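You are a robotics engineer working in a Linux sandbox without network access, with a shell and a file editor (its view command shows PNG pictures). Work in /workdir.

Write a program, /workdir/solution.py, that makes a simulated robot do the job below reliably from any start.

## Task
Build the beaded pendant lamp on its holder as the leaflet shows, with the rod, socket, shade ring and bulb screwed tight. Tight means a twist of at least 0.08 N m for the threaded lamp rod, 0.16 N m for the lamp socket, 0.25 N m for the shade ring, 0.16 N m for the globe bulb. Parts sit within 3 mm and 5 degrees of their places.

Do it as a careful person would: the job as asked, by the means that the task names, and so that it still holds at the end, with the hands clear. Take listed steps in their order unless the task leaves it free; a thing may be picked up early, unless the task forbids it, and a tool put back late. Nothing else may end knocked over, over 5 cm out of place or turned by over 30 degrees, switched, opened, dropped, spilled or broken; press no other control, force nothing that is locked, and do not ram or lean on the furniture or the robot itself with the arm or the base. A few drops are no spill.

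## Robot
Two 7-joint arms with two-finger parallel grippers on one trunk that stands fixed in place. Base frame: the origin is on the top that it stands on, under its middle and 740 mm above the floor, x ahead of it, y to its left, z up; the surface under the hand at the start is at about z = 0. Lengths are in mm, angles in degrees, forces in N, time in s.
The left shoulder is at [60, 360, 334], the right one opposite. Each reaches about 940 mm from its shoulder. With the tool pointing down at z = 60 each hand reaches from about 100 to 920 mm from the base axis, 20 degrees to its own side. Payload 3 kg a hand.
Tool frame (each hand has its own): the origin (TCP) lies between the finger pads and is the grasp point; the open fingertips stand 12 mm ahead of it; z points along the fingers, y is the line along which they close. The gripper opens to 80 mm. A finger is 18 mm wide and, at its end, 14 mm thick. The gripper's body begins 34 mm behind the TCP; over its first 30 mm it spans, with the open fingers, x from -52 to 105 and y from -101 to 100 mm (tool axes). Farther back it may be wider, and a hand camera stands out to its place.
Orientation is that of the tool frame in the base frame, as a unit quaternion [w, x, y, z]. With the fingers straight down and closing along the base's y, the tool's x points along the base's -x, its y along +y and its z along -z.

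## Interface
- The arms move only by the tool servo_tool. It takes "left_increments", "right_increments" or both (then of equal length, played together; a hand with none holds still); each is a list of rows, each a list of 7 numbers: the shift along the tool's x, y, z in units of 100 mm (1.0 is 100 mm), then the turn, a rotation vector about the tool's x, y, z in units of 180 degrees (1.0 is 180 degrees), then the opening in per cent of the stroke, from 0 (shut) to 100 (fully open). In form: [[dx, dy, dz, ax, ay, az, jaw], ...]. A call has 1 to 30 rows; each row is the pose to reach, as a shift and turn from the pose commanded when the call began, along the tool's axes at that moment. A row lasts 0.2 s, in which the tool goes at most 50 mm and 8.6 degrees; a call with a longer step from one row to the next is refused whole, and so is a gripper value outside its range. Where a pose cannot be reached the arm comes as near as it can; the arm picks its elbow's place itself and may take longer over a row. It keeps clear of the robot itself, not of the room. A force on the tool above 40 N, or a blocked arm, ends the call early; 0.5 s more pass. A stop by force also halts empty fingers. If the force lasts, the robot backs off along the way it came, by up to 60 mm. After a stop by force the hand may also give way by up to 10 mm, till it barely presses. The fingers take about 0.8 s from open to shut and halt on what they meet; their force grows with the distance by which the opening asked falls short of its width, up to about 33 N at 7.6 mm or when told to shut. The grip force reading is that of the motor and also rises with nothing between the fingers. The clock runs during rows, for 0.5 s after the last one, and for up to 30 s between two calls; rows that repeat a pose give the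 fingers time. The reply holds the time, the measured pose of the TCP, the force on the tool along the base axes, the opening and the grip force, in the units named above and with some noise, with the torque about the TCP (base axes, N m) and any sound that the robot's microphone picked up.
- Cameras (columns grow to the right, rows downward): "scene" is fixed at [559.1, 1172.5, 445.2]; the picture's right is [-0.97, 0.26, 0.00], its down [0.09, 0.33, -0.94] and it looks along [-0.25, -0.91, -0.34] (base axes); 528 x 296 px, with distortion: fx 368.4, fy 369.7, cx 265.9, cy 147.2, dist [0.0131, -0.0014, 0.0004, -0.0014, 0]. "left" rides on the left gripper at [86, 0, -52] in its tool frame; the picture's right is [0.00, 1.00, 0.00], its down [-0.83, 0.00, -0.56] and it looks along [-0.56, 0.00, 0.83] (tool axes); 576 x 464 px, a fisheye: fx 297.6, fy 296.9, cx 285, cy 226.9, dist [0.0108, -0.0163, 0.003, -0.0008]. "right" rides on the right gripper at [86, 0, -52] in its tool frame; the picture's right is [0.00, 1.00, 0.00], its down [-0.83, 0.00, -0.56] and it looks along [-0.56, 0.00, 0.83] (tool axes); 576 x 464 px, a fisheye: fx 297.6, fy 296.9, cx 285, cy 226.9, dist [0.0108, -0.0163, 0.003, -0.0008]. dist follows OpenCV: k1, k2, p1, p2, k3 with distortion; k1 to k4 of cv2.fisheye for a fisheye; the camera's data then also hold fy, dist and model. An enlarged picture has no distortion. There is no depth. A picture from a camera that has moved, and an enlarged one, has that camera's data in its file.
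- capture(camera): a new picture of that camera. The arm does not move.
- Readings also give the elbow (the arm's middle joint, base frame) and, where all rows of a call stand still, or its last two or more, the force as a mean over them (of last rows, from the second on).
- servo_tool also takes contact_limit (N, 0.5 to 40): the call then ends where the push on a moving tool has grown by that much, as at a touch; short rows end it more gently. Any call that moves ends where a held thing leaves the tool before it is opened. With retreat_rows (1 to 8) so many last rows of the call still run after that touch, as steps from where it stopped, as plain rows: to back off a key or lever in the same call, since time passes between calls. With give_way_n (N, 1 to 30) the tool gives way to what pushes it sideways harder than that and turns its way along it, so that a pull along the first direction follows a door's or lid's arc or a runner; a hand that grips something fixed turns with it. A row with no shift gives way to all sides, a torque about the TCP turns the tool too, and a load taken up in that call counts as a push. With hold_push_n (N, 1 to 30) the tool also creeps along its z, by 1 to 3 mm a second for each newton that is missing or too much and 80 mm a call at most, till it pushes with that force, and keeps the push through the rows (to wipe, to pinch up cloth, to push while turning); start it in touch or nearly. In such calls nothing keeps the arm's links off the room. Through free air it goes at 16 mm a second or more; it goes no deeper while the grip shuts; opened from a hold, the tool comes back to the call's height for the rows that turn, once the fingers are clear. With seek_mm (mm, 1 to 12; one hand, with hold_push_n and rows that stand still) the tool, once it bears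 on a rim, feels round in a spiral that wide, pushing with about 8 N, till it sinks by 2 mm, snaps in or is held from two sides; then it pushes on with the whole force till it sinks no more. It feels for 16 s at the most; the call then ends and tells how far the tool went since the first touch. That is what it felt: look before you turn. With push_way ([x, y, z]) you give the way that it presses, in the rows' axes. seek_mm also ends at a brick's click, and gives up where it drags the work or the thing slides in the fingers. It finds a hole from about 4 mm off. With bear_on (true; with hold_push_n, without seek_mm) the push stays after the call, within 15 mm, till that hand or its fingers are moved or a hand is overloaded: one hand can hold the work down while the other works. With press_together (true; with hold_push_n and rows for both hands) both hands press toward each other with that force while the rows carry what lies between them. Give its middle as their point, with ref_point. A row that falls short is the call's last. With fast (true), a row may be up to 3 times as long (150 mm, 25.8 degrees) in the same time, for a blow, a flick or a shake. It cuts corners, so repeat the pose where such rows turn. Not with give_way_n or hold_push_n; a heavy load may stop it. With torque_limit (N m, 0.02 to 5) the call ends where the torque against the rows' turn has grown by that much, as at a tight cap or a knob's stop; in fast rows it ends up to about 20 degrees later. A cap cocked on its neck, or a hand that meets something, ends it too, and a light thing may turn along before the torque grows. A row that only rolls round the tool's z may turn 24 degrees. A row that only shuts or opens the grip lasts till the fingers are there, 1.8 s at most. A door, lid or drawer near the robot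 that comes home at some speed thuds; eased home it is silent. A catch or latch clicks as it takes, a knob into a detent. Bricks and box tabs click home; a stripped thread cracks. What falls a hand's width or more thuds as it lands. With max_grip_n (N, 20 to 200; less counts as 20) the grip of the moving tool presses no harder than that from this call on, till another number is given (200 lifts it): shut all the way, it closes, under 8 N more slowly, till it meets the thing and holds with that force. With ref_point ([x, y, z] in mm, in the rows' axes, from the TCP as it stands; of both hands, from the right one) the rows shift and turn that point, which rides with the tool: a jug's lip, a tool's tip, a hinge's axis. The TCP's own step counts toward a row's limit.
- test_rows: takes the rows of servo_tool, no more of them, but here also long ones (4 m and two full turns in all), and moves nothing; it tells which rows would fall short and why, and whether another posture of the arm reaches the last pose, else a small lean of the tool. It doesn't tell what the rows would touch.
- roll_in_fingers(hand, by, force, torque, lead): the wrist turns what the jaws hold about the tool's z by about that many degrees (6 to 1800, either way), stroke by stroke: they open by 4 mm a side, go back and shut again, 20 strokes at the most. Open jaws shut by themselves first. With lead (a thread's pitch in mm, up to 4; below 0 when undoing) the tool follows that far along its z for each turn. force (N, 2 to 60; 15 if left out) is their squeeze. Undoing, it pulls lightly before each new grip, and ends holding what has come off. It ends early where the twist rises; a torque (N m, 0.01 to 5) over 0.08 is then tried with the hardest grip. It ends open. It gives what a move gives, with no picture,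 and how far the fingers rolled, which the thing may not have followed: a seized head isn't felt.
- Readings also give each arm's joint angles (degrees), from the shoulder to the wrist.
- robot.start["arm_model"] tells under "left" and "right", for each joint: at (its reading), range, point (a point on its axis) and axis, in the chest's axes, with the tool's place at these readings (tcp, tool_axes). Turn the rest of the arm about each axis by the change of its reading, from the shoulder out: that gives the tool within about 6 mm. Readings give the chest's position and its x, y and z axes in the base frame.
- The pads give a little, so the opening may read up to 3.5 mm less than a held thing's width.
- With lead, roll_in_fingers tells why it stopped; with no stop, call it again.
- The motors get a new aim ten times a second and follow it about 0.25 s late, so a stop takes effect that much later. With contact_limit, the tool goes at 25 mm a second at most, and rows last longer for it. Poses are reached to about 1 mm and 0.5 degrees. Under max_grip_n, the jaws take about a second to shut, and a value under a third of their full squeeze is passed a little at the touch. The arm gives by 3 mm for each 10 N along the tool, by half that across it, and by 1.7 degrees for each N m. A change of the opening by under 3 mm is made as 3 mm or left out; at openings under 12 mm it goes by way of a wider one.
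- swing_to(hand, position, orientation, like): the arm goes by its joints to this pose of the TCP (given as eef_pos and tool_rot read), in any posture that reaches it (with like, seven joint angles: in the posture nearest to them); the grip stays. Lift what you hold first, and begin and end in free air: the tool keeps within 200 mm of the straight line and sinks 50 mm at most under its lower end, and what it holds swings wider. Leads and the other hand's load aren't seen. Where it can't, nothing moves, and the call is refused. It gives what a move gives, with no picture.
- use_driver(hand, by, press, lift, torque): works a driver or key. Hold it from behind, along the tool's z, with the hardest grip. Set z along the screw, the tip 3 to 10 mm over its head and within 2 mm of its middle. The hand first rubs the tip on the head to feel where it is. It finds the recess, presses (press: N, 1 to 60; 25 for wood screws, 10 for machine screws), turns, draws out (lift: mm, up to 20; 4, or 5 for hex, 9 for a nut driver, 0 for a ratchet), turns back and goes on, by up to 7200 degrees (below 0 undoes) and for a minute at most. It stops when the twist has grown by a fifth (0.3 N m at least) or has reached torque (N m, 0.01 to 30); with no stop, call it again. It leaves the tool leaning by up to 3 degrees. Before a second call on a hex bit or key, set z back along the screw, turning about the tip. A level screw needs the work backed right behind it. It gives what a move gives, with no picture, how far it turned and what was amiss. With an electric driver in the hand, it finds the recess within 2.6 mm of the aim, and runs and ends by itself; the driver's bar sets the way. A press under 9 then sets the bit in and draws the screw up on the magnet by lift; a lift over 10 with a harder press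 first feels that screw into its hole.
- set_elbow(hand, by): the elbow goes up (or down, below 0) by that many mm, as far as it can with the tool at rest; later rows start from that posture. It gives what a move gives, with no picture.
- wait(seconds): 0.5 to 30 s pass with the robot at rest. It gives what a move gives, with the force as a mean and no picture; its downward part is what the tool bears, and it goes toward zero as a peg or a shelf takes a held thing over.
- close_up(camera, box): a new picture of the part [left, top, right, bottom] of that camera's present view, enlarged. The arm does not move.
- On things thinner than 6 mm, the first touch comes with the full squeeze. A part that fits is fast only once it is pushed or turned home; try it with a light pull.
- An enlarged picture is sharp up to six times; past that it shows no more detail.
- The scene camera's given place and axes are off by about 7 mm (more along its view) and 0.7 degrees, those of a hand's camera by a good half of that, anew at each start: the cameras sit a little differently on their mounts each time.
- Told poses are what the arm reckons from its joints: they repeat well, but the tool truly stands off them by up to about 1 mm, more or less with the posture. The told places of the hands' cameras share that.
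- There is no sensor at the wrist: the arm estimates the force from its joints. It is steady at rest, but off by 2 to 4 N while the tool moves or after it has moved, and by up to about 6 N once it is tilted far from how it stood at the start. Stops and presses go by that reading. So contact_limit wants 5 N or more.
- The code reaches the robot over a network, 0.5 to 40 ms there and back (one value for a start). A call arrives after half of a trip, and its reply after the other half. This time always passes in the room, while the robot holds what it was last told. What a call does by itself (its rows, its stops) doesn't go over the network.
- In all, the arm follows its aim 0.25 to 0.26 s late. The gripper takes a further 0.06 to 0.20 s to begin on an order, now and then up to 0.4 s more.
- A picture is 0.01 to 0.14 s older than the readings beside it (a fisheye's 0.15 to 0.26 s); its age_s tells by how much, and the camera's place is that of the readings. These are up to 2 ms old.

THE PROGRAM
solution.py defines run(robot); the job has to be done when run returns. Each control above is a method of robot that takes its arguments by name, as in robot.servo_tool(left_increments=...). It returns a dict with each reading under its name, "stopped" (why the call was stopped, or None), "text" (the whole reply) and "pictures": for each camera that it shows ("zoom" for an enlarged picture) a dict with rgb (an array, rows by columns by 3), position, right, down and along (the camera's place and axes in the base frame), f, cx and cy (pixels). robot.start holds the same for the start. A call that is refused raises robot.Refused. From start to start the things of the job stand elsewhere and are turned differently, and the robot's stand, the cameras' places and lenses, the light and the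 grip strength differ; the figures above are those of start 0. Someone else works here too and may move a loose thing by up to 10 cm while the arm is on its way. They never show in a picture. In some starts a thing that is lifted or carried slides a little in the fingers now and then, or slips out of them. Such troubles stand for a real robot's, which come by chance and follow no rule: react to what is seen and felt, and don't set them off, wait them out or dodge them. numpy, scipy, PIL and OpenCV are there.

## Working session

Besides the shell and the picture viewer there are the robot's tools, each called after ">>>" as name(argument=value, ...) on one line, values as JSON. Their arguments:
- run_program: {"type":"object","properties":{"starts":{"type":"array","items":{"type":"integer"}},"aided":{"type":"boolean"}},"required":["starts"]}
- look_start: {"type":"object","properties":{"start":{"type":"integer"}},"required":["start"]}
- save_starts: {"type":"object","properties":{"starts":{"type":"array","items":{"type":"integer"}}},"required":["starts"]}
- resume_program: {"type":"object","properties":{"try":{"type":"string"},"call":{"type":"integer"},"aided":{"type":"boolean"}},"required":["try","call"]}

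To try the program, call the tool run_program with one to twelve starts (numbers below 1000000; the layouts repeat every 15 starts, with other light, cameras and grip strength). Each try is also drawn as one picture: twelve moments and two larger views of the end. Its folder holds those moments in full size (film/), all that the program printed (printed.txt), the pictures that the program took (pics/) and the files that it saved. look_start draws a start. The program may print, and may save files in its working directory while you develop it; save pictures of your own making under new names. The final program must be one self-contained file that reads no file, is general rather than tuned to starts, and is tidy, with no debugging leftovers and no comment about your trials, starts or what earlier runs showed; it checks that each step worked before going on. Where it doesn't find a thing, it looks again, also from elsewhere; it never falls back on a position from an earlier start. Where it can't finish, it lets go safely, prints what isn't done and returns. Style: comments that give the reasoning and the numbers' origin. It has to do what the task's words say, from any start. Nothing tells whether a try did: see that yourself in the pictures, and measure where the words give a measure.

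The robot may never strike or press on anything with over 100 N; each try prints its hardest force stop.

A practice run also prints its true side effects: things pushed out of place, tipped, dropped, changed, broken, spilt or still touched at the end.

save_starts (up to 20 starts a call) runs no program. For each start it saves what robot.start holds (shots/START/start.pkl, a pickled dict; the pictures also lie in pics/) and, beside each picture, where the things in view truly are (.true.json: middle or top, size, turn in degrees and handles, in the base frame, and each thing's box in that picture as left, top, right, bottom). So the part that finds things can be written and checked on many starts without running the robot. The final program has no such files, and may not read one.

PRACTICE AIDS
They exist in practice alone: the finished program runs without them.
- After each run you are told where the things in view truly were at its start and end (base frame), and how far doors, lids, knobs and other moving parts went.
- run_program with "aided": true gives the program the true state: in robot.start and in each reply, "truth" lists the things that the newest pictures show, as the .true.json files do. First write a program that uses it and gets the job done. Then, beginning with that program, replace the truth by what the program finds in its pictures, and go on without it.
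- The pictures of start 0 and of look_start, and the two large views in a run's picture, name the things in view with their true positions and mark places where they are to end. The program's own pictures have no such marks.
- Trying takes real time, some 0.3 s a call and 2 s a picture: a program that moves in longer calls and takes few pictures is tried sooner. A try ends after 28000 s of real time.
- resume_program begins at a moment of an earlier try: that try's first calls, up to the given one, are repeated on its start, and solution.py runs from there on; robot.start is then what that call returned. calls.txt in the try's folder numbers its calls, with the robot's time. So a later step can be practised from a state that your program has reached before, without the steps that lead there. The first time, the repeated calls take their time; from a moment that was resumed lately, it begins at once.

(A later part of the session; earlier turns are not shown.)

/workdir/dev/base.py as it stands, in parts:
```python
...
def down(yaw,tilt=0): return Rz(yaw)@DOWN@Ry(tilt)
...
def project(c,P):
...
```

```bash
cd /workdir
cat > dev/kin.py <<'EOF'
import numpy as np
from scipy.spatial.transform import Rotation as Rot
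class Chain:
    def __init__(s,start,side):
        m=start['arm_model'][side]
        axes=np.array(start['chest axes'],float).T; org=np.array(start['chest position'],float)
        s.at=np.array(m['at'],float); s.lo,s.hi=np.array(m['range'],float).T
        s.point=np.array(m['point'])@axes.T+org; s.axis=np.array(m['axis'])@axes.T
        s.axis/=np.linalg.norm(s.axis,axis=1,keepdims=True)
        s.tcp=axes@m['tcp']+org; s.tool=Rot.from_matrix(axes@np.array(m['tool_axes']).T).as_matrix()
        s.K=np.array([np.cross(np.eye(3),a) for a in s.axis]); s.K2=s.K@s.K
    def frames(s,q):
        a=np.radians(q-s.at); n=len(q)
        R=np.empty((n,8,3,3)); t=np.zeros((n,8,3)); R[:,0]=np.eye(3)
        for j in range(7):
            J=np.eye(3)+np.sin(a[:,j,None,None])*s.K[j]+(1-np.cos(a[:,j,None,None]))*s.K2[j]
            R[:,j+1]=R[:,j]@J; t[:,j+1]=t[:,j]+(R[:,j]-R[:,j+1])@s.point[j]
        return R,t
    def fk(s,q):
        R,t=s.frames(np.atleast_2d(q)); return R[:,7]@s.tcp+t[:,7],R[:,7]@s.tool
    def ik(s,q,p,Rt,iters=40,margin=3):
        q=np.array(np.atleast_2d(q),float)
        for it in range(iters+1):
            R,t=s.frames(q); tcp=R[:,7]@s.tcp+t[:,7]
            e=np.c_[(p-tcp)/300,Rot.from_matrix(Rt@(R[:,7]@s.tool).transpose(0,2,1)).as_rotvec()]
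            err=np.abs(e).max(1)
            if it==iters or err.max()<1e-4: break
            ax=np.einsum('njab,jb->nja',R[:,:7],s.axis); pt=np.einsum('njab,jb->nja',R[:,:7],s.point)+t[:,:7]
            J=np.concatenate([np.cross(ax,tcp[:,None]-pt)/300,ax],2)
            dq=np.degrees(J@np.linalg.solve(J.transpose(0,2,1)@J+1e-3*np.eye(6),e[...,None]))[...,0]
            dq/=np.maximum(1,np.abs(dq).max(1,keepdims=True)/25)
            q=np.clip(q+dq,s.lo+margin,s.hi-margin)
        return q,err<2e-3
EOF
cat > dev/m4.py <<'EOF'
import sys; sys.path.insert(0,'dev')
from base import *; from kin import *
S=pickle.load(open('shots/13/start.pkl','rb'))
D=pickle.load(open('runs/005_start13/d_geom.pkl','rb'))
C={h:Chain(S,h) for h in('left','right')}
for d in D[::4]:
    p,R=C[d['h']].fk(d['q']); print(d['h'],p[0]-d['p'],Rot.from_matrix(R[0].T@d['R']).as_rotvec(degrees=True))
c=C['right']; q=np.array([[86.4,-29,-45.6,152.8,-26.2,51.3,31.8]])
for z in np.linspace(250,150,11): q,ok=c.ik(q,np.array([350,-100,z]),down(30))
print(q,'real [96.0, -10.8, -58.0, 157.7, -18.5, 29.3, 24.8]')
q=np.array([[-50.5,-57.2,86.4,157.2,72.7,61.5,-24.4]])
rng=np.random.default_rng(0)
for h,P in (('left',(144,473,18)),('left',(195,322,21)),('right',(196,-372,13)),('right',(138,-246,35)),('right',(20,-122,58)),('right',(61,-81,195)),('right',(195,322,21))):
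    c=C[h]; n=1500; t=time.time()
    yaw=rng.uniform(-180,180,n); Rt=np.array([down(y) for y in yaw])
    q,ok=c.ik(rng.uniform(c.lo,c.hi,(n,7)),np.array(P),Rt)
    m=np.minimum(q-c.lo,c.hi-q); sc=np.where(ok,np.minimum(m,[[99,99,99,99,99,99,99]]).min(1),-1)
    print(h,P,ok.sum(),time.time()-t)
    for i in np.argsort(-sc)[[0,3,10]]: print('   ',round(yaw[i]),q[i].round(),sc[i].round(1))
EOF
python3 dev/m4.py
```

```text
right [-0.05  0.27  0.38] [0.08 0.06 0.01]
right [-0.37  0.34  0.44] [-0.09  0.01  0.03]
right [-0.43 -0.25 -0.22] [ 0.08 -0.06 -0.02]
right [-0.02  0.38  0.06] [-0.02  0.01  0.04]
left [-0.1   0.36 -0.18] [ 0.04  0.01 -0.05]
left [-0.72 -0.05 -0.14] [ 0.05  0.03 -0.06]
left [-0.12  0.43  0.2 ] [-0.05 -0.05 -0.1 ]
left [0.19 0.29 0.27] [-0.02  0.08  0.02]
[[ 95.81 -10.57 -57.47 157.55 -18.34  29.45  24.9 ]] real [96.0, -10.8, -58.0, 157.7, -18.5, 29.3, 24.8]
left (144, 473, 18) 65 0.3120744228363037
    -154 [-32.  16.  -7. 169. 158.   5.  10.] 5.4
    -66 [ -77.   16.    8.  169. -157.    5.   22.] 5.2
    15 [ -79.   16.    9.  169. -155.    6.   99.] 4.9
left (195, 322, 21) 81 0.3111255168914795
    -103 [  -5.   15.    6.  169. -158.    4.   56.] 5.2
    115 [ 38.  15.  -7. 169. 157.   5. -10.] 5.0
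    95 [ -10.   15.    9.  170. -154.    5. -113.] 4.5
right (196, -372, 13) 57 0.3053927421569824
    -132 [ -30.   18.    9.  169. -158.    7.  -92.] 5.1
    111 [ -30.   18.    9.  169. -157.    7.   24.] 5.0
    90 [ -33.   18.   10.  169. -155.    7.   42.] 4.7
right (138, -246, 35) 60 0.29346537590026855
    -82 [ 71.  11.  -2. 170. 160.   1.  -8.] 4.1
    116 [  39.   11.    3.  170. -158.    2.   84.] 3.9
    -21 [  36.   11.    4.  171. -155.    2. -144.] 3.4
right (20, -122, 58) 114 0.2992970943450928
    -123 [ 121.   15.  -32.  155. -145.  -14.   -0.] 18.5
    167 [ -56.  -16.  144.  156. -141.  -15.   65.] 18.1
    -72 [ 132.   17.  -46.  158. -130.  -16.  -70.] 15.8
right (61, -81, 195) 225 0.29094910621643066
    -179 [-27.  93. 106. 168. -75.  96. -40.] 5.7
    57 [ 27. -91.  74. 168.  74.  95. -19.] 5.6
    -12 [ 28. -88.  73. 169.  73.  92.  51.] 5.4
right (195, 322, 21) 589 0.2920677661895752
    111 [ 79.  51.  -0.  89.   0.  40. -33.] 48.1
    87 [77. 51.  2. 89. -2. 40. -7.] 48.1
    -123 [  74.   51.    5.   89.   -7.   40. -155.] 47.9
```

```bash
cd /workdir
cat >> dev/kin.py <<'EOF'
def unit(v): return v/np.linalg.norm(v)
def balls(s):
    S,P3,E,W=s.point[1],s.point[2],s.point[3],s.point[5]
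    up=np.array([0,0,1.]); u=unit(P3-S); f=s.axis[4]*np.sign(s.axis[4]@(W-E))
    a2,a4,a6=s.axis[1],s.axis[3],s.axis[5]
    T=lambda x,y,z: s.tcp+s.tool@[x,y,z]
    foot=S*[1,1,0]
    B=[(0,foot+[0,0,95],66),(0,foot+[-70,0,70],75),(0,foot+[15,0,25],68),(0,foot+[-80,50,15],55),(0,foot+[-80,-50,15],55)]
    B+=[(1,S-75*a2,56),(1,S-30*a2,60),(1,S-60*a2-60*up,56),(1,S-120*up-15*a2,60),(1,S-170*up,58)]
    B+=[(2,S+30*a2,60),(2,S+75*a2,56),(2,S+60*a2+60*u,56),(2,S+120*u+15*a2,60),(2,S+170*u,58)]
    B+=[(3,P3-100*u,60),(3,(P3+E)/2-45*u+30*a4,56),(3,E+60*a4,52),(3,E+20*a4,54)]
    B+=[(4,E-20*a4,54),(4,E-60*a4,52),(4,W-289*f,57),(4,(W-384*f+E)/2+45*f-30*a4,56)]
    B+=[(5,W-230*f,57),(5,W-180*f+45*a6,45),(5,W-135*f+80*a6,32),(5,W-95*f+90*a6,34),(5,W-50*f+92*a6,38),(5,W+82*a6,48),(5,W+35*a6,52)]
    B+=[(6,W,52),(6,(W+T(0,0,-207))/2,54),(6,T(0,0,-207),50),(6,T(0,0,-243),48),(6,T(0,0,-170),48)]
    B+=[(7,T(0,0,-128),47),(7,T(58,0,-125),30)]
    B+=[(7,T(0,y,-88),32) for y in (-72,-36,0,36,72)]
    B+=[(7,T(0,y,-57),25) for y in (-80,-48,-16,16,48,80)]
    B+=[(7,T(86,0,-55),23),(7,T(62,0,-85),15)]
    return np.array([b[0] for b in B]),np.array([b[1] for b in B]),np.array([b[2] for b in B],float)
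EOF
cat > dev/m5.py <<'EOF'
import sys; sys.path.insert(0,'dev')
from base import *; from kin import *
import json
ims=[]
def draw(im,c,P,r,col):
    uv=project(c,P)*k+(k-1)/2; d=(P-c['position'])@c['along']
    for (u,v),dd,rr in zip(uv,d,r):
        if dd>50: cv2.circle(im,(int(u),int(v)),int(k*c['f']*rr/dd),col,1,cv2.LINE_AA)
def camj(f):
    c={a:(np.array(b) if isinstance(b,list) else b) for a,b in json.load(open(f+'.json')).items()}; c['rgb']=cv2.imread(f+'.png')[...,::-1]; return c
k=1.5
for n in (0,9,12,13):
    S=pickle.load(open(f'shots/{n}/start.pkl','rb')); c=S['pictures']['scene']
    qs={h:S[h+'_joint angles'] for h in ('left','right')}
    if n==13: c=camj('runs/004_start13/pics/009_zoom'); qs['right']=[6.9, -18.6, 41.4, 170.2, 127.7, 62.7, 27.8]
    if n==12:
        c=dict(c); c['rgb']=cv2.resize(c['rgb'][10:210,120:477],(528,296)); z=528/357; c['f']*=z; c['fy']*=z; c['cx']=(c['cx']-120)*z; c['cy']=(c['cy']-10)*z
    im=cv2.resize(c['rgb'][...,::-1],None,fx=k,fy=k,interpolation=cv2.INTER_CUBIC)
    for h in ('left','right'):
        ch=Chain(S,h); L,P,r=balls(ch); R,t=ch.frames(np.array([qs[h]])); W=np.einsum('nab,nb->na',R[0,L],P)+t[0,L]
        draw(im,c,W,r,(0,0,255) if h=='left' else (255,0,0))
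    zz=np.array([0,100,300,500,700.]); draw(im,c,np.c_[0*zz,0*zz,zz],[20]*5,(0,255,255))
    ims.append(im)
cv2.imwrite('tmp/c.png',np.vstack([np.hstack(ims[:2]),np.hstack(ims[2:])]))
EOF
python3 dev/m5.py
```

```text
(no output)
```

View /workdir/tmp/c.png

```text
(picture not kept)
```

```bash
cd /workdir
mkdir -p src; cat > src/10_geometry.py <<'EOF'
import cv2
import numpy as np
from scipy.optimize import least_squares
from scipy.spatial.transform import Rotation

UP = np.array([0.0, 0.0, 1.0])
DOWN = np.diag([-1.0, 1.0, -1.0])   # tool axes with the fingers down, closing along y


class Trouble(Exception):
    """A step did not work out; the message says what was seen or felt."""


# ---------------------------------------------------------------- geometry

def unit(v):
    return v / (np.linalg.norm(v, axis=-1, keepdims=True) + 1e-12)


def turn(axis, degrees):
    """Rotation matrix (or a stack of them) about a unit axis."""
    return Rotation.from_rotvec(np.multiply.outer(degrees, axis), degrees=True).as_matrix()


def turn_vector(matrix):
    return Rotation.from_matrix(matrix).as_rotvec(degrees=True)


def turn_onto(a, b):
    """The least rotation that takes the unit vector a to b."""
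    return turn(unit(np.cross(a, b)), angle_between(a, b))


def angle_between(a, b):
    return np.degrees(np.arctan2(np.linalg.norm(np.cross(a, b), axis=-1), np.sum(a * b, -1)))


def pointing_down(yaw, pitch=0.0):
    """Tool axes with a level closing line; a positive pitch raises the camera's side."""
    return turn(UP, yaw) @ DOWN @ turn([0, 1, 0], pitch)


def at_height(point, z):
    return np.array([point[0], point[1], z], float)


def apart(a, b):
    """Distance seen from above."""
    return np.hypot(a[0] - b[0], a[1] - b[1])


class Column:
    """An upright cylinder to keep clear of."""

    def __init__(self, place, radius, top, bottom=-50.0):
        self.place, self.radius, self.top, self.bottom = np.array(place[:2]), radius, top, bottom

    def distance(self, points):
        side = np.hypot(points[..., 0] - self.place[0], points[..., 1] - self.place[1]) - self.radius
        over = np.maximum(points[..., 2] - self.top, self.bottom - points[..., 2])
        return np.hypot(np.maximum(side, 0), np.maximum(over, 0)) + np.minimum(np.maximum(side, over), 0)


class Box:
    """A box to keep clear of; the columns of axes are its edges' directions."""

    def __init__(self, middle, axes, size):
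        self.middle, self.axes, self.half = np.array(middle, float), axes, np.array(size) / 2

    def distance(self, points):
        out = np.abs((points - self.middle) @ self.axes) - self.half
        return np.linalg.norm(np.maximum(out, 0), axis=-1) + np.minimum(out.max(-1), 0)


EOF
cat > src/20_arm.py <<'EOF'
# ---------------------------------------------------------------- arm model and planning

# The trunk: a round foot on the base axis, a bracket behind it and a pole that leans back.
TRUNK = np.array([[0, 0, 30, 52], [0, 0, 85, 56], [-60, 0, 100, 42], [-105, 0, 100, 36]]
                 + [[-15 - 0.19 * h, 0, 120 + h, 30] for h in range(0, 800, 40)], float)


class Linkage:
    """Kinematics of one arm from robot.start["arm_model"], and its shape as balls."""

    def __init__(self, start, side):
        model = start["arm_model"][side]
        axes, origin = np.array(start["chest axes"], float).T, np.array(start["chest position"])
        self.at = np.array(model["at"], float)
        self.low, self.high = np.array(model["range"], float).T
        self.point = np.array(model["point"]) @ axes.T + origin
        self.axis = unit(np.array(model["axis"]) @ axes.T)
        self.tcp = axes @ model["tcp"] + origin
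        self.tool = Rotation.from_matrix(axes @ np.array(model["tool_axes"]).T).as_matrix()
        self.cross = np.array([np.cross(np.eye(3), a) for a in self.axis])
        self.link, self.centre, self.radius = map(np.array, zip(*self._shape()))
        # Links that can meet: hand and wrist with the lower links, the forearm's far
        # half with foot and shoulder, and the hand's body with the forearm.
        a, b = np.meshgrid(self.link, self.link, indexing="ij")
        from_wrist = np.linalg.norm(self.centre - self.point[5], axis=1)
        body = ((self.centre - self.tcp) @ self.tool[:, 2] > -100)[:, None]
        self.pairs = np.nonzero((a >= 6) & (b <= 2) | (a == 7) & (b == 5) & body
                                | (a == 5) & (b <= 1) & (from_wrist < 180)[:, None])

    def _shape(self):
        """(link, centre, radius) of balls that fill the links' outlines in the pictures."""
        shoulder, upper, elbow, wrist = self.point[[1, 2, 3, 5]]
        foot = at_height(shoulder, 0)
        u = unit(upper - shoulder)
        f = self.axis[4] * np.sign(self.axis[4] @ (wrist - elbow))
        a2, a4, a6 = self.axis[[1, 3, 5]]

        def tool(x, y, z):
            return self.tcp + self.tool @ [x, y, z]

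        return [
            (0, foot + [0, 0, 95], 66), (0, foot + [-70, 0, 70], 75), (0, foot + [10, 0, 25], 68),
            (0, foot + [-80, 50, 15], 55), (0, foot + [-80, -50, 15], 55),
            (1, shoulder - 75 * a2, 56), (1, shoulder - 30 * a2, 60), (1, shoulder - 170 * UP, 58),
            (1, shoulder - 60 * a2 - 60 * UP, 56), (1, shoulder - 120 * UP - 15 * a2, 60),
            (2, shoulder + 30 * a2, 60), (2, shoulder + 75 * a2, 56), (2, shoulder + 170 * u, 58),
            (2, shoulder + 60 * a2 + 60 * u, 56), (2, shoulder + 120 * u + 15 * a2, 60),
            (3, upper - 100 * u, 60), (3, (upper + elbow) / 2 - 45 * u + 30 * a4, 56),
            (3, elbow + 60 * a4, 54), (3, elbow + 20 * a4, 56),
            (4, elbow - 20 * a4, 56), (4, elbow - 60 * a4, 54), (4, wrist - 289 * f, 57),
            (4, (wrist + elbow) / 2 - 147 * f - 30 * a4, 56),
            (5, wrist - 230 * f, 57), (5, wrist - 180 * f + 45 * a6, 45),
            (5, wrist - 135 * f + 80 * a6, 32), (5, wrist - 95 * f + 90 * a6, 34),
            (5, wrist - 50 * f + 92 * a6, 38), (5, wrist + 82 * a6, 48), (5, wrist + 35 * a6, 52),
            (6, wrist, 52), (6, (wrist + tool(0, 0, -207)) / 2, 54), (6, tool(0, 0, -243), 48),
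            (6, tool(0, 0, -207), 50), (6, tool(0, 0, -170), 48),
            (7, tool(0, 0, -128), 47), (7, tool(0, -58, -127), 32), (7, tool(0, 70, -108), 18),
            (7, tool(86, 0, -55), 23), (7, tool(62, 0, -85), 15),
            *[(7, tool(0, y, -86), 32) for y in (-72, -36, 0, 36, 72)],
            *[(7, tool(0, y, -58), 25) for y in (-80, -48, -16, 16, 48, 80)]]

    def frames(self, q):
        """Rotation and shift of the eight links, for each row of joint angles."""
        angle = np.radians(q - self.at)[..., None, None]
        rot, shift = np.empty((len(q), 8, 3, 3)), np.zeros((len(q), 8, 3))
        rot[:, 0] = np.eye(3)
        for j, k in enumerate(self.cross):
            joint = np.eye(3) + np.sin(angle[:, j]) * k + (1 - np.cos(angle[:, j])) * (k @ k)
            rot[:, j + 1] = rot[:, j] @ joint
            shift[:, j + 1] = shift[:, j] + (rot[:, j] - rot[:, j + 1]) @ self.point[j]
        return rot, shift

    def pose(self, q):
        rot, shift = self.frames(np.atleast_2d(q))
        return rot[:, 7] @ self.tcp + shift[:, 7], rot[:, 7] @ self.tool

    def balls(self, q, extra=np.zeros((0, 4))):
        """Centres and radii of the arm's balls, then of extra ones given in tool axes."""
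        link = np.r_[self.link, np.full(len(extra), 7)]
        centre = np.r_[self.centre, self.tcp + extra[:, :3] @ self.tool.T]
        rot, shift = self.frames(np.atleast_2d(q))
        centres = np.einsum("nmab,mb->nma", rot[:, link], centre) + shift[:, link]
        return centres, np.r_[self.radius, extra[:, 3]]

    def solve(self, q, place, axes, steps=40):
        """Least joint motion from each row of q to the pose, which is also how servo_tool
        moves the arm. Gives the angles and whether they reach it."""
        q = np.array(np.atleast_2d(q), float)
        for step in range(steps + 1):
            rot, shift = self.frames(q)
            tcp = rot[:, 7] @ self.tcp + shift[:, 7]
            twist = Rotation.from_matrix(axes @ (rot[:, 7] @ self.tool).transpose(0, 2, 1)).as_rotvec()
            error = np.c_[(place - tcp) / 300, twist]       # 300 mm weigh as much as a radian
            worst = np.abs(error).max(1)
            if step == steps or worst.max() < 1e-4:
                return q, worst < 2e-3
            axis = np.einsum("njab,jb->nja", rot[:, :7], self.axis)
            point = np.einsum("njab,jb->nja", rot[:, :7], self.point) + shift[:, :7]
            jac = np.concatenate([np.cross(axis, tcp[:, None] - point) / 300, axis], 2)
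            square = jac.transpose(0, 2, 1) @ jac + 1e-3 * np.eye(6)
            change = np.degrees(jac @ np.linalg.solve(square, error[..., None]))[..., 0]
            change /= np.maximum(1, np.abs(change).max(1, keepdims=True) / 25)
            q = np.clip(q + change, self.low + 2, self.high - 2)

    def slack(self, q):
        """Degrees left to the nearest joint limit."""
        return np.minimum(q - self.low, self.high - q).min(-1)


def finger_balls(opening):
    """The fingers in tool axes: 18 x 14 mm at the ends, splayed outward farther back."""
    half = opening / 2
    return np.array([[0, s * (half + out), z, r] for s in (-1, 1)
                     for out, z, r in ((7, 2, 10), (12, -12, 11), (24, -26, 12))], float)


class Space:
    """The room that one arm has: among the things on the table, the trunk and the other arm."""

    def __init__(self, linkage, solids, other, opening, load=np.zeros((0, 4))):
        self.linkage, self.solids = linkage, solids
        self.other = np.r_[other, TRUNK]
        self.extra = np.r_[finger_balls(opening), load]

    def gap(self, q):
        """Least clearance in mm for each row of joint angles. The links, which the balls fit
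        more loosely than the fingers, are given some mm more."""
        arm = self.linkage
        centres, radius = arm.balls(q, self.extra)
        a, b = arm.pairs
        own = np.linalg.norm(centres[:, a] - centres[:, b], axis=2) - radius[a] - radius[b]
        gap = own.min(1)
        n = len(arm.link)
        grown = radius + np.r_[np.where(arm.link == 7, 2, 10), np.zeros(len(self.extra))]
        moving = np.r_[arm.link > 0, np.ones(len(self.extra), bool)]
        squares = (centres ** 2).sum(2)[..., None] + (self.other[:, :3] ** 2).sum(1)
        between = np.sqrt(np.maximum(squares - 2 * centres @ self.other[:, :3].T, 0)) - self.other[:, 3]
        gap = np.minimum(gap, (between.min(2) - grown - 5)[:, moving].min(1))
        lower = self.linkage.point[1] * [1, 1, 0] + [0, 0, 0]
        base = np.linalg.norm(centres[:, n:, None] - centres[:, None, :n][:, :, arm.link <= 2], axis=3)
        gap = np.minimum(gap, (base - radius[n:, None] - arm.radius[arm.link <= 2]).min((1, 2)))
        free = np.r_[arm.link > 2, np.ones(len(self.extra), bool)]
        centres, grown = centres[:, free], grown[free]
        gap = np.minimum(gap, (centres[..., 2] - grown + 3).min(1))
        for solid in self.solids:
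            gap = np.minimum(gap, (solid.distance(centres) - grown).min(1))
        return gap

    def is_free(self, a, b, need):
        """Whether the straight way in joint space keeps the clearance need(q)."""
        q = np.linspace(a, b, int(np.abs(b - a).max() / 2.5) + 2)
        return all((self.gap(part) >= need(part)).all() for part in (q[::5], q))

    def route(self, start, goal, rng, margin=20.0):
        """Postures to pass on the way from start to goal, or None. Two trees of free
        postures grow from the ends till they meet; then the corners are cut."""
        ends = np.array([start, goal])
        spare = np.minimum(self.gap(ends) - 1, margin)
        floor = min(self.linkage.pose(ends)[0][:, 2].min() - 15, 100)

        def need(q):
            # Near an end the arm may be as close to things as it is there.
            away = np.abs(q[:, None] - ends).max(2)
            wanted = np.minimum((spare + np.maximum(away - 8, 0) * 0.6).min(1), margin)
            return np.where(self.linkage.pose(q)[0][:, 2] < floor, np.inf, wanted)

        if self.is_free(start, goal, need):
            return [goal]
        trees = [[(start, None)], [(goal, None)]]
        for attempt in range(900):
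            mine, theirs = trees[attempt % 2], trees[1 - attempt % 2]
            aim = start + rng.uniform() * (goal - start) + rng.normal(0, 20 + attempt / 8, 7)
            aim = np.clip(aim, self.linkage.low + 4, self.linkage.high - 4)
            near = min(mine, key=lambda node: np.linalg.norm(node[0] - aim))
            aim = near[0] + (aim - near[0]) * min(1, rng.uniform(10, 50) / np.abs(aim - near[0]).max())
            if not self.is_free(near[0], aim, need):
                continue
            mine.append((aim, near))
            across = min(theirs, key=lambda node: np.linalg.norm(node[0] - aim))
            if self.is_free(aim, across[0], need):
                halves = [[], []]
                for half, node in zip(halves, (across, mine[-1]) if attempt % 2 else (mine[-1], across)):
                    while node:
                        half.append(node[0])
                        node = node[1]
                return self._shorten(halves[0][::-1] + halves[1], need)[1:]
        return None

    def _shorten(self, way, need):
        short, i = [way[0]], 0
        while i < len(way) - 1:
            i = next(j for j in range(len(way) - 1, i, -1) if j == i + 1 or self.is_free(way[i], way[j], need))
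            short.append(way[i])
        for share in (0.6, 0.4, 0.25):
            for i in range(1, len(short) - 1):
                pulled = short[i] + share * ((short[i - 1] + short[i + 1]) / 2 - short[i])
                if self.is_free(short[i - 1], pulled, need) and self.is_free(pulled, short[i + 1], need):
                    short[i] = pulled
        return short

    def approaches(self, places, axes, rise, now, rng, sweep=0.0, tries=1400):
        """Ways to come straight down by rise mm onto one of the given poses, best first, as
        (cost, index of the pose, posture above, posture there). With sweep the wrist must
        also be free to roll that many degrees either way."""
        arm = self.linkage
        index = rng.integers(len(axes), size=tries)
        places = np.broadcast_to(places, (len(axes), 3))
        seeds = rng.uniform(arm.low, arm.high, (tries, 7))
        seeds[::3] = np.clip(now + rng.normal(0, 1, seeds[::3].shape) * [15, 10, 15, 10, 15, 10, 70],
                             arm.low, arm.high)
        there, ok = arm.solve(seeds, places[index], axes[index])
        there, index = there[ok], index[ok]
        if not len(there):
            return []

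        def cost(q, gap, slack):
            travel = np.abs(q - now) @ [1, 1, 1, 1, 0.8, 0.8, 0.35]
            return travel / 12 + 250 / (np.maximum(gap, 0) + 3) + 150 / (slack + 2)

        gap, slack = self.gap(there), arm.slack(there)
        keep = np.argsort(cost(there, gap, slack))[:250]
        keep = keep[gap[keep] > 0]
        there, index, gap, slack = there[keep], index[keep], gap[keep], slack[keep]
        if not len(there):
            return []
        for roll in np.linspace(-sweep, sweep, 9) if sweep else ():
            rolled = there + [0, 0, 0, 0, 0, 0, roll]
            gap, slack = np.minimum(gap, self.gap(rolled)), np.minimum(slack, arm.slack(rolled))
        above = there
        for height in np.linspace(0, rise, int(np.ceil(rise / 15)) + 1)[1:]:
            above, ok = arm.solve(above, places[index] + height * UP, axes[index], 8)
            gap = np.minimum(gap, np.where(ok, self.gap(above), -1))
            slack = np.minimum(slack, arm.slack(above))
        costs = cost(above, gap, np.maximum(slack, 0))
        return [(costs[i], index[i], above[i], there[i])
                for i in np.argsort(costs) if gap[i] > 0 and slack[i] >= 2]


EOF
cat > dev/m6.py <<'EOF'
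import pickle,json,time,glob
exec(''.join(open(f).read() for f in sorted(glob.glob('src/[12]*.py'))))
np.set_printoptions(precision=0,suppress=True,linewidth=200)
S=pickle.load(open('shots/13/start.pkl','rb'))
L={h:Linkage(S,h) for h in('left','right')}
park={'left':np.array([-50,-25,0,130,0,75,-40.]),'right':np.array([-50,-25,0,130,0,75,-40.])}
for h in L: print(h,L[h].pose(park[h])[0])
rng=np.random.default_rng(0)
yaws=np.arange(-180,180,10.)
for P,w,rise,sw in (((144,473,18),56,100,0),((195,322,21),66,100,0),((176,255,13),38,100,0),((196,-372,13),66,100,0),((138,-246,40),52,100,0),((20,-122,58),62,100,0),((61,-81,195),30,70,0),((200,243,200),30,70,0),((200,243,215),50,70,50),((200,243,300),60,70,50),((270,14,205),30,70,50),((77,116,13),62,100,0),((128,122,13),40,100,0)):
  for h in L:
    o='left' if h=='right' else 'right'
    pk=park[o].copy()
    c,r=L[o].balls(pk); sp=Space(L[h],[],np.c_[c[0],r],w)
    out=[]
    for pitch in (0,20,-20):
        t=time.time()
        A=sp.approaches(np.array(P,float),pointing_down(yaws,pitch),rise,np.array(S[h+'_joint angles']),rng,sw)
        out.append(f'{len(A):3d} '+(f'c{A[0][0]:.0f} g{sp.gap(A[0][3])[0]:.0f} {A[0][3]}' if A else ''))
    print(P,h,' | '.join(out),round(time.time()-t,1))
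EOF
python3 dev/m6.py
```

```text
left [[331. 683. 429.]]
right [[ 331. -683.  429.]]
(144, 473, 18) left   0  |   0  |   1 c91 g5 [-12.  28.  -4. 161. 143. -11.  12.] 0.4
(144, 473, 18) right   0  |   0  |   0  0.4
(195, 322, 21) left   0  |   2 c83 g12 [ -23.   28.   11.  158. -162.  -13. -171.] |   0  0.4
(195, 322, 21) right   0  |   6 c96 g10 [  30.   69.   51.   96.  -62.   32. -193.] |  40 c36 g12 [ 38.  62.  43.  95. -34.  31. -50.] 0.5
(176, 255, 13) left   0  |   5 c94 g4 [  86.   29.   -7.  159.  142.  -11. -172.] |   3 c96 g4 [ 79.  27.   5. 166. 115. -12.  40.] 0.4
(176, 255, 13) right   0  |  49 c49 g4 [ 49.  50.  29. 103.  -5.  38.  73.] | 172 c51 g4 [ 46.  50.  31. 106.  -7.  33. -96.] 0.6
(196, -372, 13) left   0  |   9 c87 g4 [ 58.  61.  25.  81.  -4.  33. 112.] |  99 c55 g4 [ 59.  62.  24.  78.  -1.  39. -79.] 0.5
(196, -372, 13) right   0  |   4 c105 g4 [ -37.   28.   -5.  162. -135.  -12. -207.] |   2 c99 g4 [ 34.  30. -10. 158. 162. -11.  -8.] 0.4
(138, -246, 40) left   0  |  18 c45 g11 [  32.   52.   47.  116.  -88.   28. -118.] | 148 c34 g31 [ 61.  38.  19. 123.  -4.   4. -32.] 0.5
(138, -246, 40) right   0  |   0  |   0  0.5
(20, -122, 58) left  50 c31 g32 [  30.   43.   58.  134.  -64.   40. -102.] | 114 c29 g15 [ 66.  30.  30. 125. -30.  52.  -2.] |  39 c33 g15 [  51.   30.   38.  133.   -2.   34. -122.] 0.5
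(20, -122, 58) right   0  |  25 c103 g16 [  14.   23.   57.  162. -162.    1.  -91.] |   3 c85 g20 [  31.    8.   70.  167.  136.    8. -176.] 0.4
(61, -81, 195) left 249 c27 g25 [ 58.  -6.  33. 148.   5.  38.   6.] | 250 c21 g28 [ 78.   4.  10. 133.   6.  62.  14.] | 198 c23 g48 [  70.    1.   15.  137.   16.   57. -146.] 0.5
(61, -81, 195) right  77 c55 g53 [-27.  92. 106. 168. -75.  95.   1.] | 115 c44 g29 [ 62. -31.  21. 168.  34.  57.  37.] |  83 c48 g29 [  62.  -31.   21.  168.   34.   57. -143.] 0.4
(200, 243, 200) left   0  |   2 c90 g7 [-13. -97.  73. 172.  55. 107. -69.] |  14 c77 g40 [ -85.   93.  109.  171.  -54.  106. -120.] 0.4
(200, 243, 200) right   0  |   0  | 196 c20 g39 [ 26.  28.  50. 118.  -4.  36. -66.] 0.5
(200, 243, 215) left   0  |   0  |  32 c74 g45 [  98.  -85.  -63.  171.  -49.  104. -139.] 0.4
(200, 243, 215) right   0  |   0  |  24 c51 g39 [ 21.  29.  56. 117.  -8.  38. -63.] 0.6
(200, 243, 300) left   0  | 246 c35 g46 [ 31. -57.   8. 166.   5.  91.  -6.] |  51 c44 g51 [  44.  -60.  -12.  168.   -0.   89. -150.] 0.6
(200, 243, 300) right   0  |   0  |  29 c35 g39 [ 38.  13.  37. 113.  14.  49. -75.] 0.6
(270, 14, 205) left 229 c23 g59 [ 54. -12.   4. 154.   2.  39. -22.] | 250 c18 g64 [ 54.  -2.   4. 139.   3.  63.   6.] | 149 c25 g43 [  44.   -8.    9.  147.   24.   53. -134.] 0.6
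(270, 14, 205) right 219 c21 g59 [ 49.  -9.  12. 149.   3.  39.  19.] | 250 c16 g59 [ 51.   0.   6. 136.  10.  62.  21.] | 171 c24 g64 [  48.   -4.    7.  143.   24.   52. -132.] 0.6
(77, 116, 13) left   5 c93 g4 [  78.   21.   -9.  157. -125.   -4.   65.] |  17 c83 g4 [  34.   19.   40.  167. -144.   26.  -26.] |  24 c86 g4 [  39.   33.   21.  146. -157.  -14.   35.] 0.5
(77, 116, 13) right  21 c55 g4 [ 32.  44.  47. 133. -68.  33.  34.] | 119 c50 g4 [ 54.  39.  34. 123. -34.  50.  13.] |  91 c53 g4 [  63.   34.   21.  126.   -6.   41. -152.] 0.5
(128, 122, 13) left  22 c77 g4 [ 78.  22.  11. 155. 129.  -5.  49.] | 127 c74 g4 [-20.  60.  67. 159. -82.  67.  47.] |  86 c77 g4 [ -14.   49.   65.  160.  -76.   56. -135.] 0.7
(128, 122, 13) right 249 c52 g4 [ 64.  30.  14. 136. -25.  16.  30.] | 161 c47 g4 [ 66.  34.  13. 124.  -2.  43.  20.] | 198 c52 g4 [  55.   35.   23.  125.   -7.   41. -148.] 0.7
```

```bash
cd /workdir; python3 - <<'EOF'
s=open('src/20_arm.py').read()
s=s.replace("        lower = self.linkage.point[1] * [1, 1, 0] + [0, 0, 0]\n","")
open('src/20_arm.py','w').write(s)
EOF
cat > dev/e4.py <<'EOF'
np.set_printoptions(precision=1, suppress=True, linewidth=200)
def quat(R):
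    q=Rotation.from_matrix(R).as_quat(); return [float(q[3]),*map(float,q[:3])]
class H:
    def __init__(s,robot,st,side):
        s.r,s.st,s.side=robot,st,side; s.arm=Linkage(robot.start,side); s.sync(); s.jaw=80.
    def get(s,k): return np.array(s.st[s.side+'_'+k],float)
    p=property(lambda s:s.get('eef_pos')); q=property(lambda s:s.get('joint angles'))
    R=property(lambda s:Rotation.from_quat(np.roll(s.get('tool_rot'),-1)).as_matrix())
    def sync(s): s.ap,s.aR=s.p,s.R
    def call(s,name,**kw):
        r=getattr(s.r,name)(**kw); s.st.update(r); s.last=r; return r
    def show(s,tag):
        extra=[l for l in s.last['text'].split('\n') if not l.startswith(('left','right','chest','clock'))]
        print(tag,s.st['clock'],s.p,'F',s.get('wrist_force'),'Tz',s.get('torque')[2],'w',s.get('gripper_width'),s.get('finger_force'),'q7',s.q[6],s.st['stopped'] or '',extra or '')
    def move(s,p=None,R=None,jaw=None,step=30,astep=8,hold=0,**kw):
        p=s.ap if p is None else np.array(p,float); R=s.aR if R is None else R
        if jaw is not None: s.jaw=jaw
        d=s.aR.T@(p-s.ap); rv=turn_vector(s.aR.T@R)
        n=int(max(1,np.ceil(np.linalg.norm(d)/step),np.ceil(np.linalg.norm(rv)/astep)))
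        rows=[[*map(float,d*min(1,i/n)/100),*map(float,rv*min(1,i/n)/180),s.jaw/0.8] for i in range(1,n+1+hold)]
        r=s.call('servo_tool',**{s.side+'_increments':rows},**kw); s.ap,s.aR=p,R
        if r['stopped'] or 'hold_push_n' in kw: s.sync()
        return r
    def swing(s,q):
        p,R=s.arm.pose(q)
        s.call('swing_to',hand=s.side,position=p[0].tolist(),orientation=quat(R[0]),like=q.tolist()); s.ap,s.aR=p[0],R[0]
        if np.abs(s.q-q).max()>3: print('SWING OFF',q,s.q,s.last['stopped']); s.sync()
    def space(s,solids,load=np.zeros((0,4))):
        c,r=s.other.arm.balls(s.other.q); return Space(s.arm,solids,np.c_[c[0],r],s.jaw,load)
    def goto(s,q,solids,load=np.zeros((0,4))):
        way=s.space(solids,load).route(s.q,q,rng)
        for w in way:
            a=s.q; n=int(np.abs(w-a).max()/70)+1
            for k in range(1,n+1): s.swing(a+(w-a)*k/n)
    def over(s,P,rise,solids,load=np.zeros((0,4)),sweep=0,yaws=np.arange(-180,180,10.),off=np.zeros(3),travel=None):
        Rs=pointing_down(yaws); Ps=np.array(P,float)-Rs@off
        A=s.space(solids,load).approaches(Ps,Rs,rise,s.q,rng,sweep)
        s.goto(A[0][2],solids+(travel or []),load); s.move(Ps[A[0][1]]+rise*UP,Rs[A[0][1]]); return Ps[A[0][1]]
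    def pic(s): return s.r.capture(camera=s.side)
rng=np.random.default_rng(0)
def setup(robot):
    st=dict(robot.start); Lh,Rh=H(robot,st,'left'),H(robot,st,'right'); Lh.other,Rh.other=Rh,Lh
    return Lh,Rh
B=np.array([270.,14.3,0])
LEAF=Box([564,159,133],turn(UP,-3),[193,420,265]); BOARD=Box([270,14,0],np.eye(3),[160,160,40])
PARK=np.array([-30,-25,0,130,0,75,-30.])
def truth(robot):
    T={}
    for t in robot.capture(camera='scene')['truth']: T.setdefault(t['name'],[]).append(t)
    return T
def tell(robot,name): print('   true',[(t['centre'],t['tilt'],t['foot_top_z'],t['yaw']) for t in truth(robot).get(name,[])])
EOF
cat > dev/e5.py <<'EOF'
def run(robot):
    L,R=setup(robot)
    ROD=Column((400,-314),8,208); BULB=Column((400,-372),26,82)
    L.goto(PARK,[LEAF]); R.move(jaw=30)
    R.over([400,-314,195],60,[LEAF,BULB],travel=[ROD]); R.pic()
    R.move([400,-314,195],contact_limit=8); R.show('at rod'); R.move(jaw=0,hold=2); R.show('grip'); R.pic()
    R.move([400,-314,250],step=10); R.show('lift'); tell(robot,'threaded lamp rod'); R.pic()
    load=np.array([[0,0,z,9.] for z in range(20,180,20)])
    R.over(B+[0,0,195-14+35+8],25,[LEAF,BULB],load,sweep=80,travel=[BOARD]); R.show('over'); tell(robot,'threaded lamp rod')
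    c=R.pic()['pictures']['right']; robot.close_up(camera='right',box=[240,120,330,210])
    R.move(B+[0,0,195-14+35+4]); R.move(B+[0,0,195-14+35-8],step=2,contact_limit=6); R.show('touch'); tell(robot,'threaded lamp rod')
    robot.close_up(camera='right',box=[240,120,330,210])
    for i in range(3):
        R.call('roll_in_fingers',hand='right',by=1800,force=20,torque=0.14,lead=1.0); R.show('roll'); tell(robot,'threaded lamp rod')
        if 'twist' in R.last['text'] or 'tight' in R.last['text']: break
    R.sync(); R.jaw=float(R.get('gripper_width')); R.pic(); robot.close_up(camera='right',box=[240,120,330,210])
EOF
cat src/10* src/20* dev/e4.py dev/e5.py > solution.py
```

```text
(no output)
```

>>> run_program(starts=[13], aided=true)

```text
start 13: the program ran to its end; ended at 170 s after 28 calls; force stops 0; side effects: none; picture: runs/007_start13/film.png
truly, at the start (base frame, mm): pendant canopy middle [461.0, 463.0, 20.0], turned -77.0 degrees; brass collar middle [369.0, 45.0, 6.0], turned -95.0 degrees; large ribbed bead middle [317.0, 320.0, 21.0], turned -80.0 degrees; brass collar middle [280.0, 111.0, 6.0], turned -58.0 degrees; medium ribbed bead middle [179.0, 451.0, 18.0], turned -86.0 degrees; brass collar middle [365.0, 99.0, 6.0], turned -90.0 degrees; small ribbed bead middle [400.0, 319.0, 14.0], turned -92.0 degrees; socket cup middle [168.0, -124.0, 7.0], turned -85.0 degrees; drum shade middle [485.0, -155.0, 20.0], turned -79.0 degrees; threaded lamp rod middle [400.0, -314.0, 111.0], turned -90.0 degrees; lamp socket middle [347.0, -213.0, 24.0], turned -62.0 degrees; shade ring middle [230.0, -287.0, 7.0], turned -78.0 degrees; globe bulb middle [400.0, -372.0, 44.0], turned -90.0 degrees; leaflet middle [564.0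, 159.0, 133.0], turned -93.0 degrees
truly, at the end (base frame, mm): pendant canopy middle [461.0, 463.0, 20.0], turned -77.0 degrees; brass collar middle [369.0, 45.0, 6.0], turned -95.0 degrees; large ribbed bead middle [317.0, 320.0, 21.0], turned -80.0 degrees; brass collar middle [280.0, 111.0, 6.0], turned -58.0 degrees; medium ribbed bead middle [179.0, 451.0, 18.0], turned -86.0 degrees; brass collar middle [365.0, 99.0, 6.0], turned -90.0 degrees; small ribbed bead middle [400.0, 319.0, 14.0], turned -92.0 degrees; socket cup middle [168.0, -124.0, 7.0], turned -85.0 degrees; drum shade middle [485.0, -155.0, 20.0], turned -79.0 degrees; threaded lamp rod middle [270.0, 15.0, 119.0], turned -27.0 degrees; lamp socket middle [347.0, -213.0, 24.0], turned -62.0 degrees; shade ring middle [230.0, -287.0, 7.0], turned -78.0 degrees; globe bulb middle [400.0, -372.0, 44.0], turned -90.0 degrees; leaflet middle [564.0, 159.0, 133.0], turned -93.0 degrees
at rod 10.1 [ 399.5 -314.1  194.8] F [-0.7 -1.  -0.4] Tz 0.01 w 29.7 0.0 q7 17.7  
grip 11.6 [ 399.5 -314.1  194.8] F [-0.7 -1.  -0.3] Tz 0.0 w 9.6 43.7 q7 17.7  
lift 13.3 [ 399.7 -314.3  249.7] F [-0.9 -0.3 -1.6] Tz -0.09 w 9.6 43.5 q7 17.7  
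   true [([400.0, -314.0, 166.0], 0, [69.0, 262.0], -90.0)]
over 16.8 [269.8  14.3 248.7] F [-0.9 -0.5 -1.4] Tz -0.04 w 9.6 44.4 q7 9.2  
   true [([270.0, 15.0, 165.0], 0, [68.0, 262.0], -29.0)]
touch 19.5 [269.6  14.8 208.4] F [-3.2 -0.7  0.3] Tz -0.07 w 9.6 44.4 q7 9.5 stopped in row 6 (right hand): the force on the tool changed by as much as was asked; the commanded pose now lies on the row's line, as far along as the tool got ["stopped in row 6 (right hand): the force on the tool changed by as much as was asked; the commanded pose now lies on the row's line, as far along as the tool got"]
   true [([270.0, 15.0, 125.0], 0, [28.0, 221.0], -29.0)]
roll 78.9 [269.9  15.  204.9] F [-0.7 -0.6 -0.4] Tz 0.09 w 17.4 0.0 q7 96.2  ['fingers rolled: 990.0', 'strokes: 7']
   true [([270.0, 15.0, 122.0], 0, [25.0, 219.0], 64.0)]
roll 148.5 [270.2  14.8 201.4] F [-0.5 -0.9  0.3] Tz -0.08 w 17.4 0.1 q7 96.4  ['fingers rolled: 1080.0', 'strokes: 7']
   true [([270.0, 15.0, 119.0], 0, [22.0, 216.0], 62.0)]
roll 169.5 [269.9  15.2 201.1] F [-0.2 -1.  -0.4] Tz 0.0 w 17.4 0.0 q7 7.6 the twist at the wrist rose to the torque asked for ['fingers rolled: 64.0', 'strokes: 3', 'stopped: the twist at the wrist rose to the torque asked for']
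   true [([270.0, 15.0, 119.0], 0, [22.0, 216.0], -27.0)]
```

```bash
cd /workdir
tail -3 runs/007_start13/calls.txt; cat > dev/e6.py <<'EOF'
def run(robot):
    L,R=setup(robot); R.jaw=17
    LAMP=Column(B,8,216); BULB=Column((400,-372),26,82)
    R.move(R.p+[0,0,60]); R.goto(PARK,[LEAF,LAMP,BOARD])
    def thread(h,name,P,zg,w,hgt,low,load=np.zeros((0,4)),extra=[]):
        h.move(jaw=w+16)
        h.over([P[0],P[1],zg],70,[LEAF,LAMP,BOARD]+extra)
        h.move([P[0],P[1],zg+10]); h.move([P[0],P[1],zg],step=5,contact_limit=8); h.move(jaw=0,hold=2); h.show('grip '+name); 
        h.pic(); robot.close_up(camera=h.side,box=[185,260,385,460])
        h.move([P[0],P[1],zg+70],step=15); h.show('lift')
        load=np.array([[0,0,zg-hgt/2,max(w,hgt)/2]]) if not len(load) else load
        h.over(B+[0,0,216+zg],25,[LEAF,BOARD],load,travel=[LAMP]); tell(robot,name)
        h.pic(); robot.close_up(camera=h.side,box=[185,260,385,460])
        h.move(B+[0,0,216+zg+3]); h.move(B+[0,0,low],step=4,contact_limit=8); h.show('down'); 
        h.pic(); h.move(jaw=w+14,hold=3); h.show('open'); tell(robot,name)
        h.move(B+[0,0,260]); h.pic()
    thread(L,'pendant canopy',(461,463),37,27,40,190,np.array([[35*np.cos(a),35*np.sin(a),25,27] for a in np.arange(0,6.2,.78)]))
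    ex=[Column(B,62,40),Column(B,27,130)]
    thread(L,'brass collar',(280,111),13.5,24,12,190,extra=ex)
    thread(L,'large ribbed bead',(317,320),22,51,42,190,extra=ex)
    thread(L,'brass collar',(365,99),13.5,24,12,190,extra=ex+[Column((369,45),12,12)])
EOF
cat src/10* src/20* dev/e4.py dev/e6.py > solution.py
```

```text
26 169.5 s capture
27 169.5 s capture
28 169.6 s close_up
```

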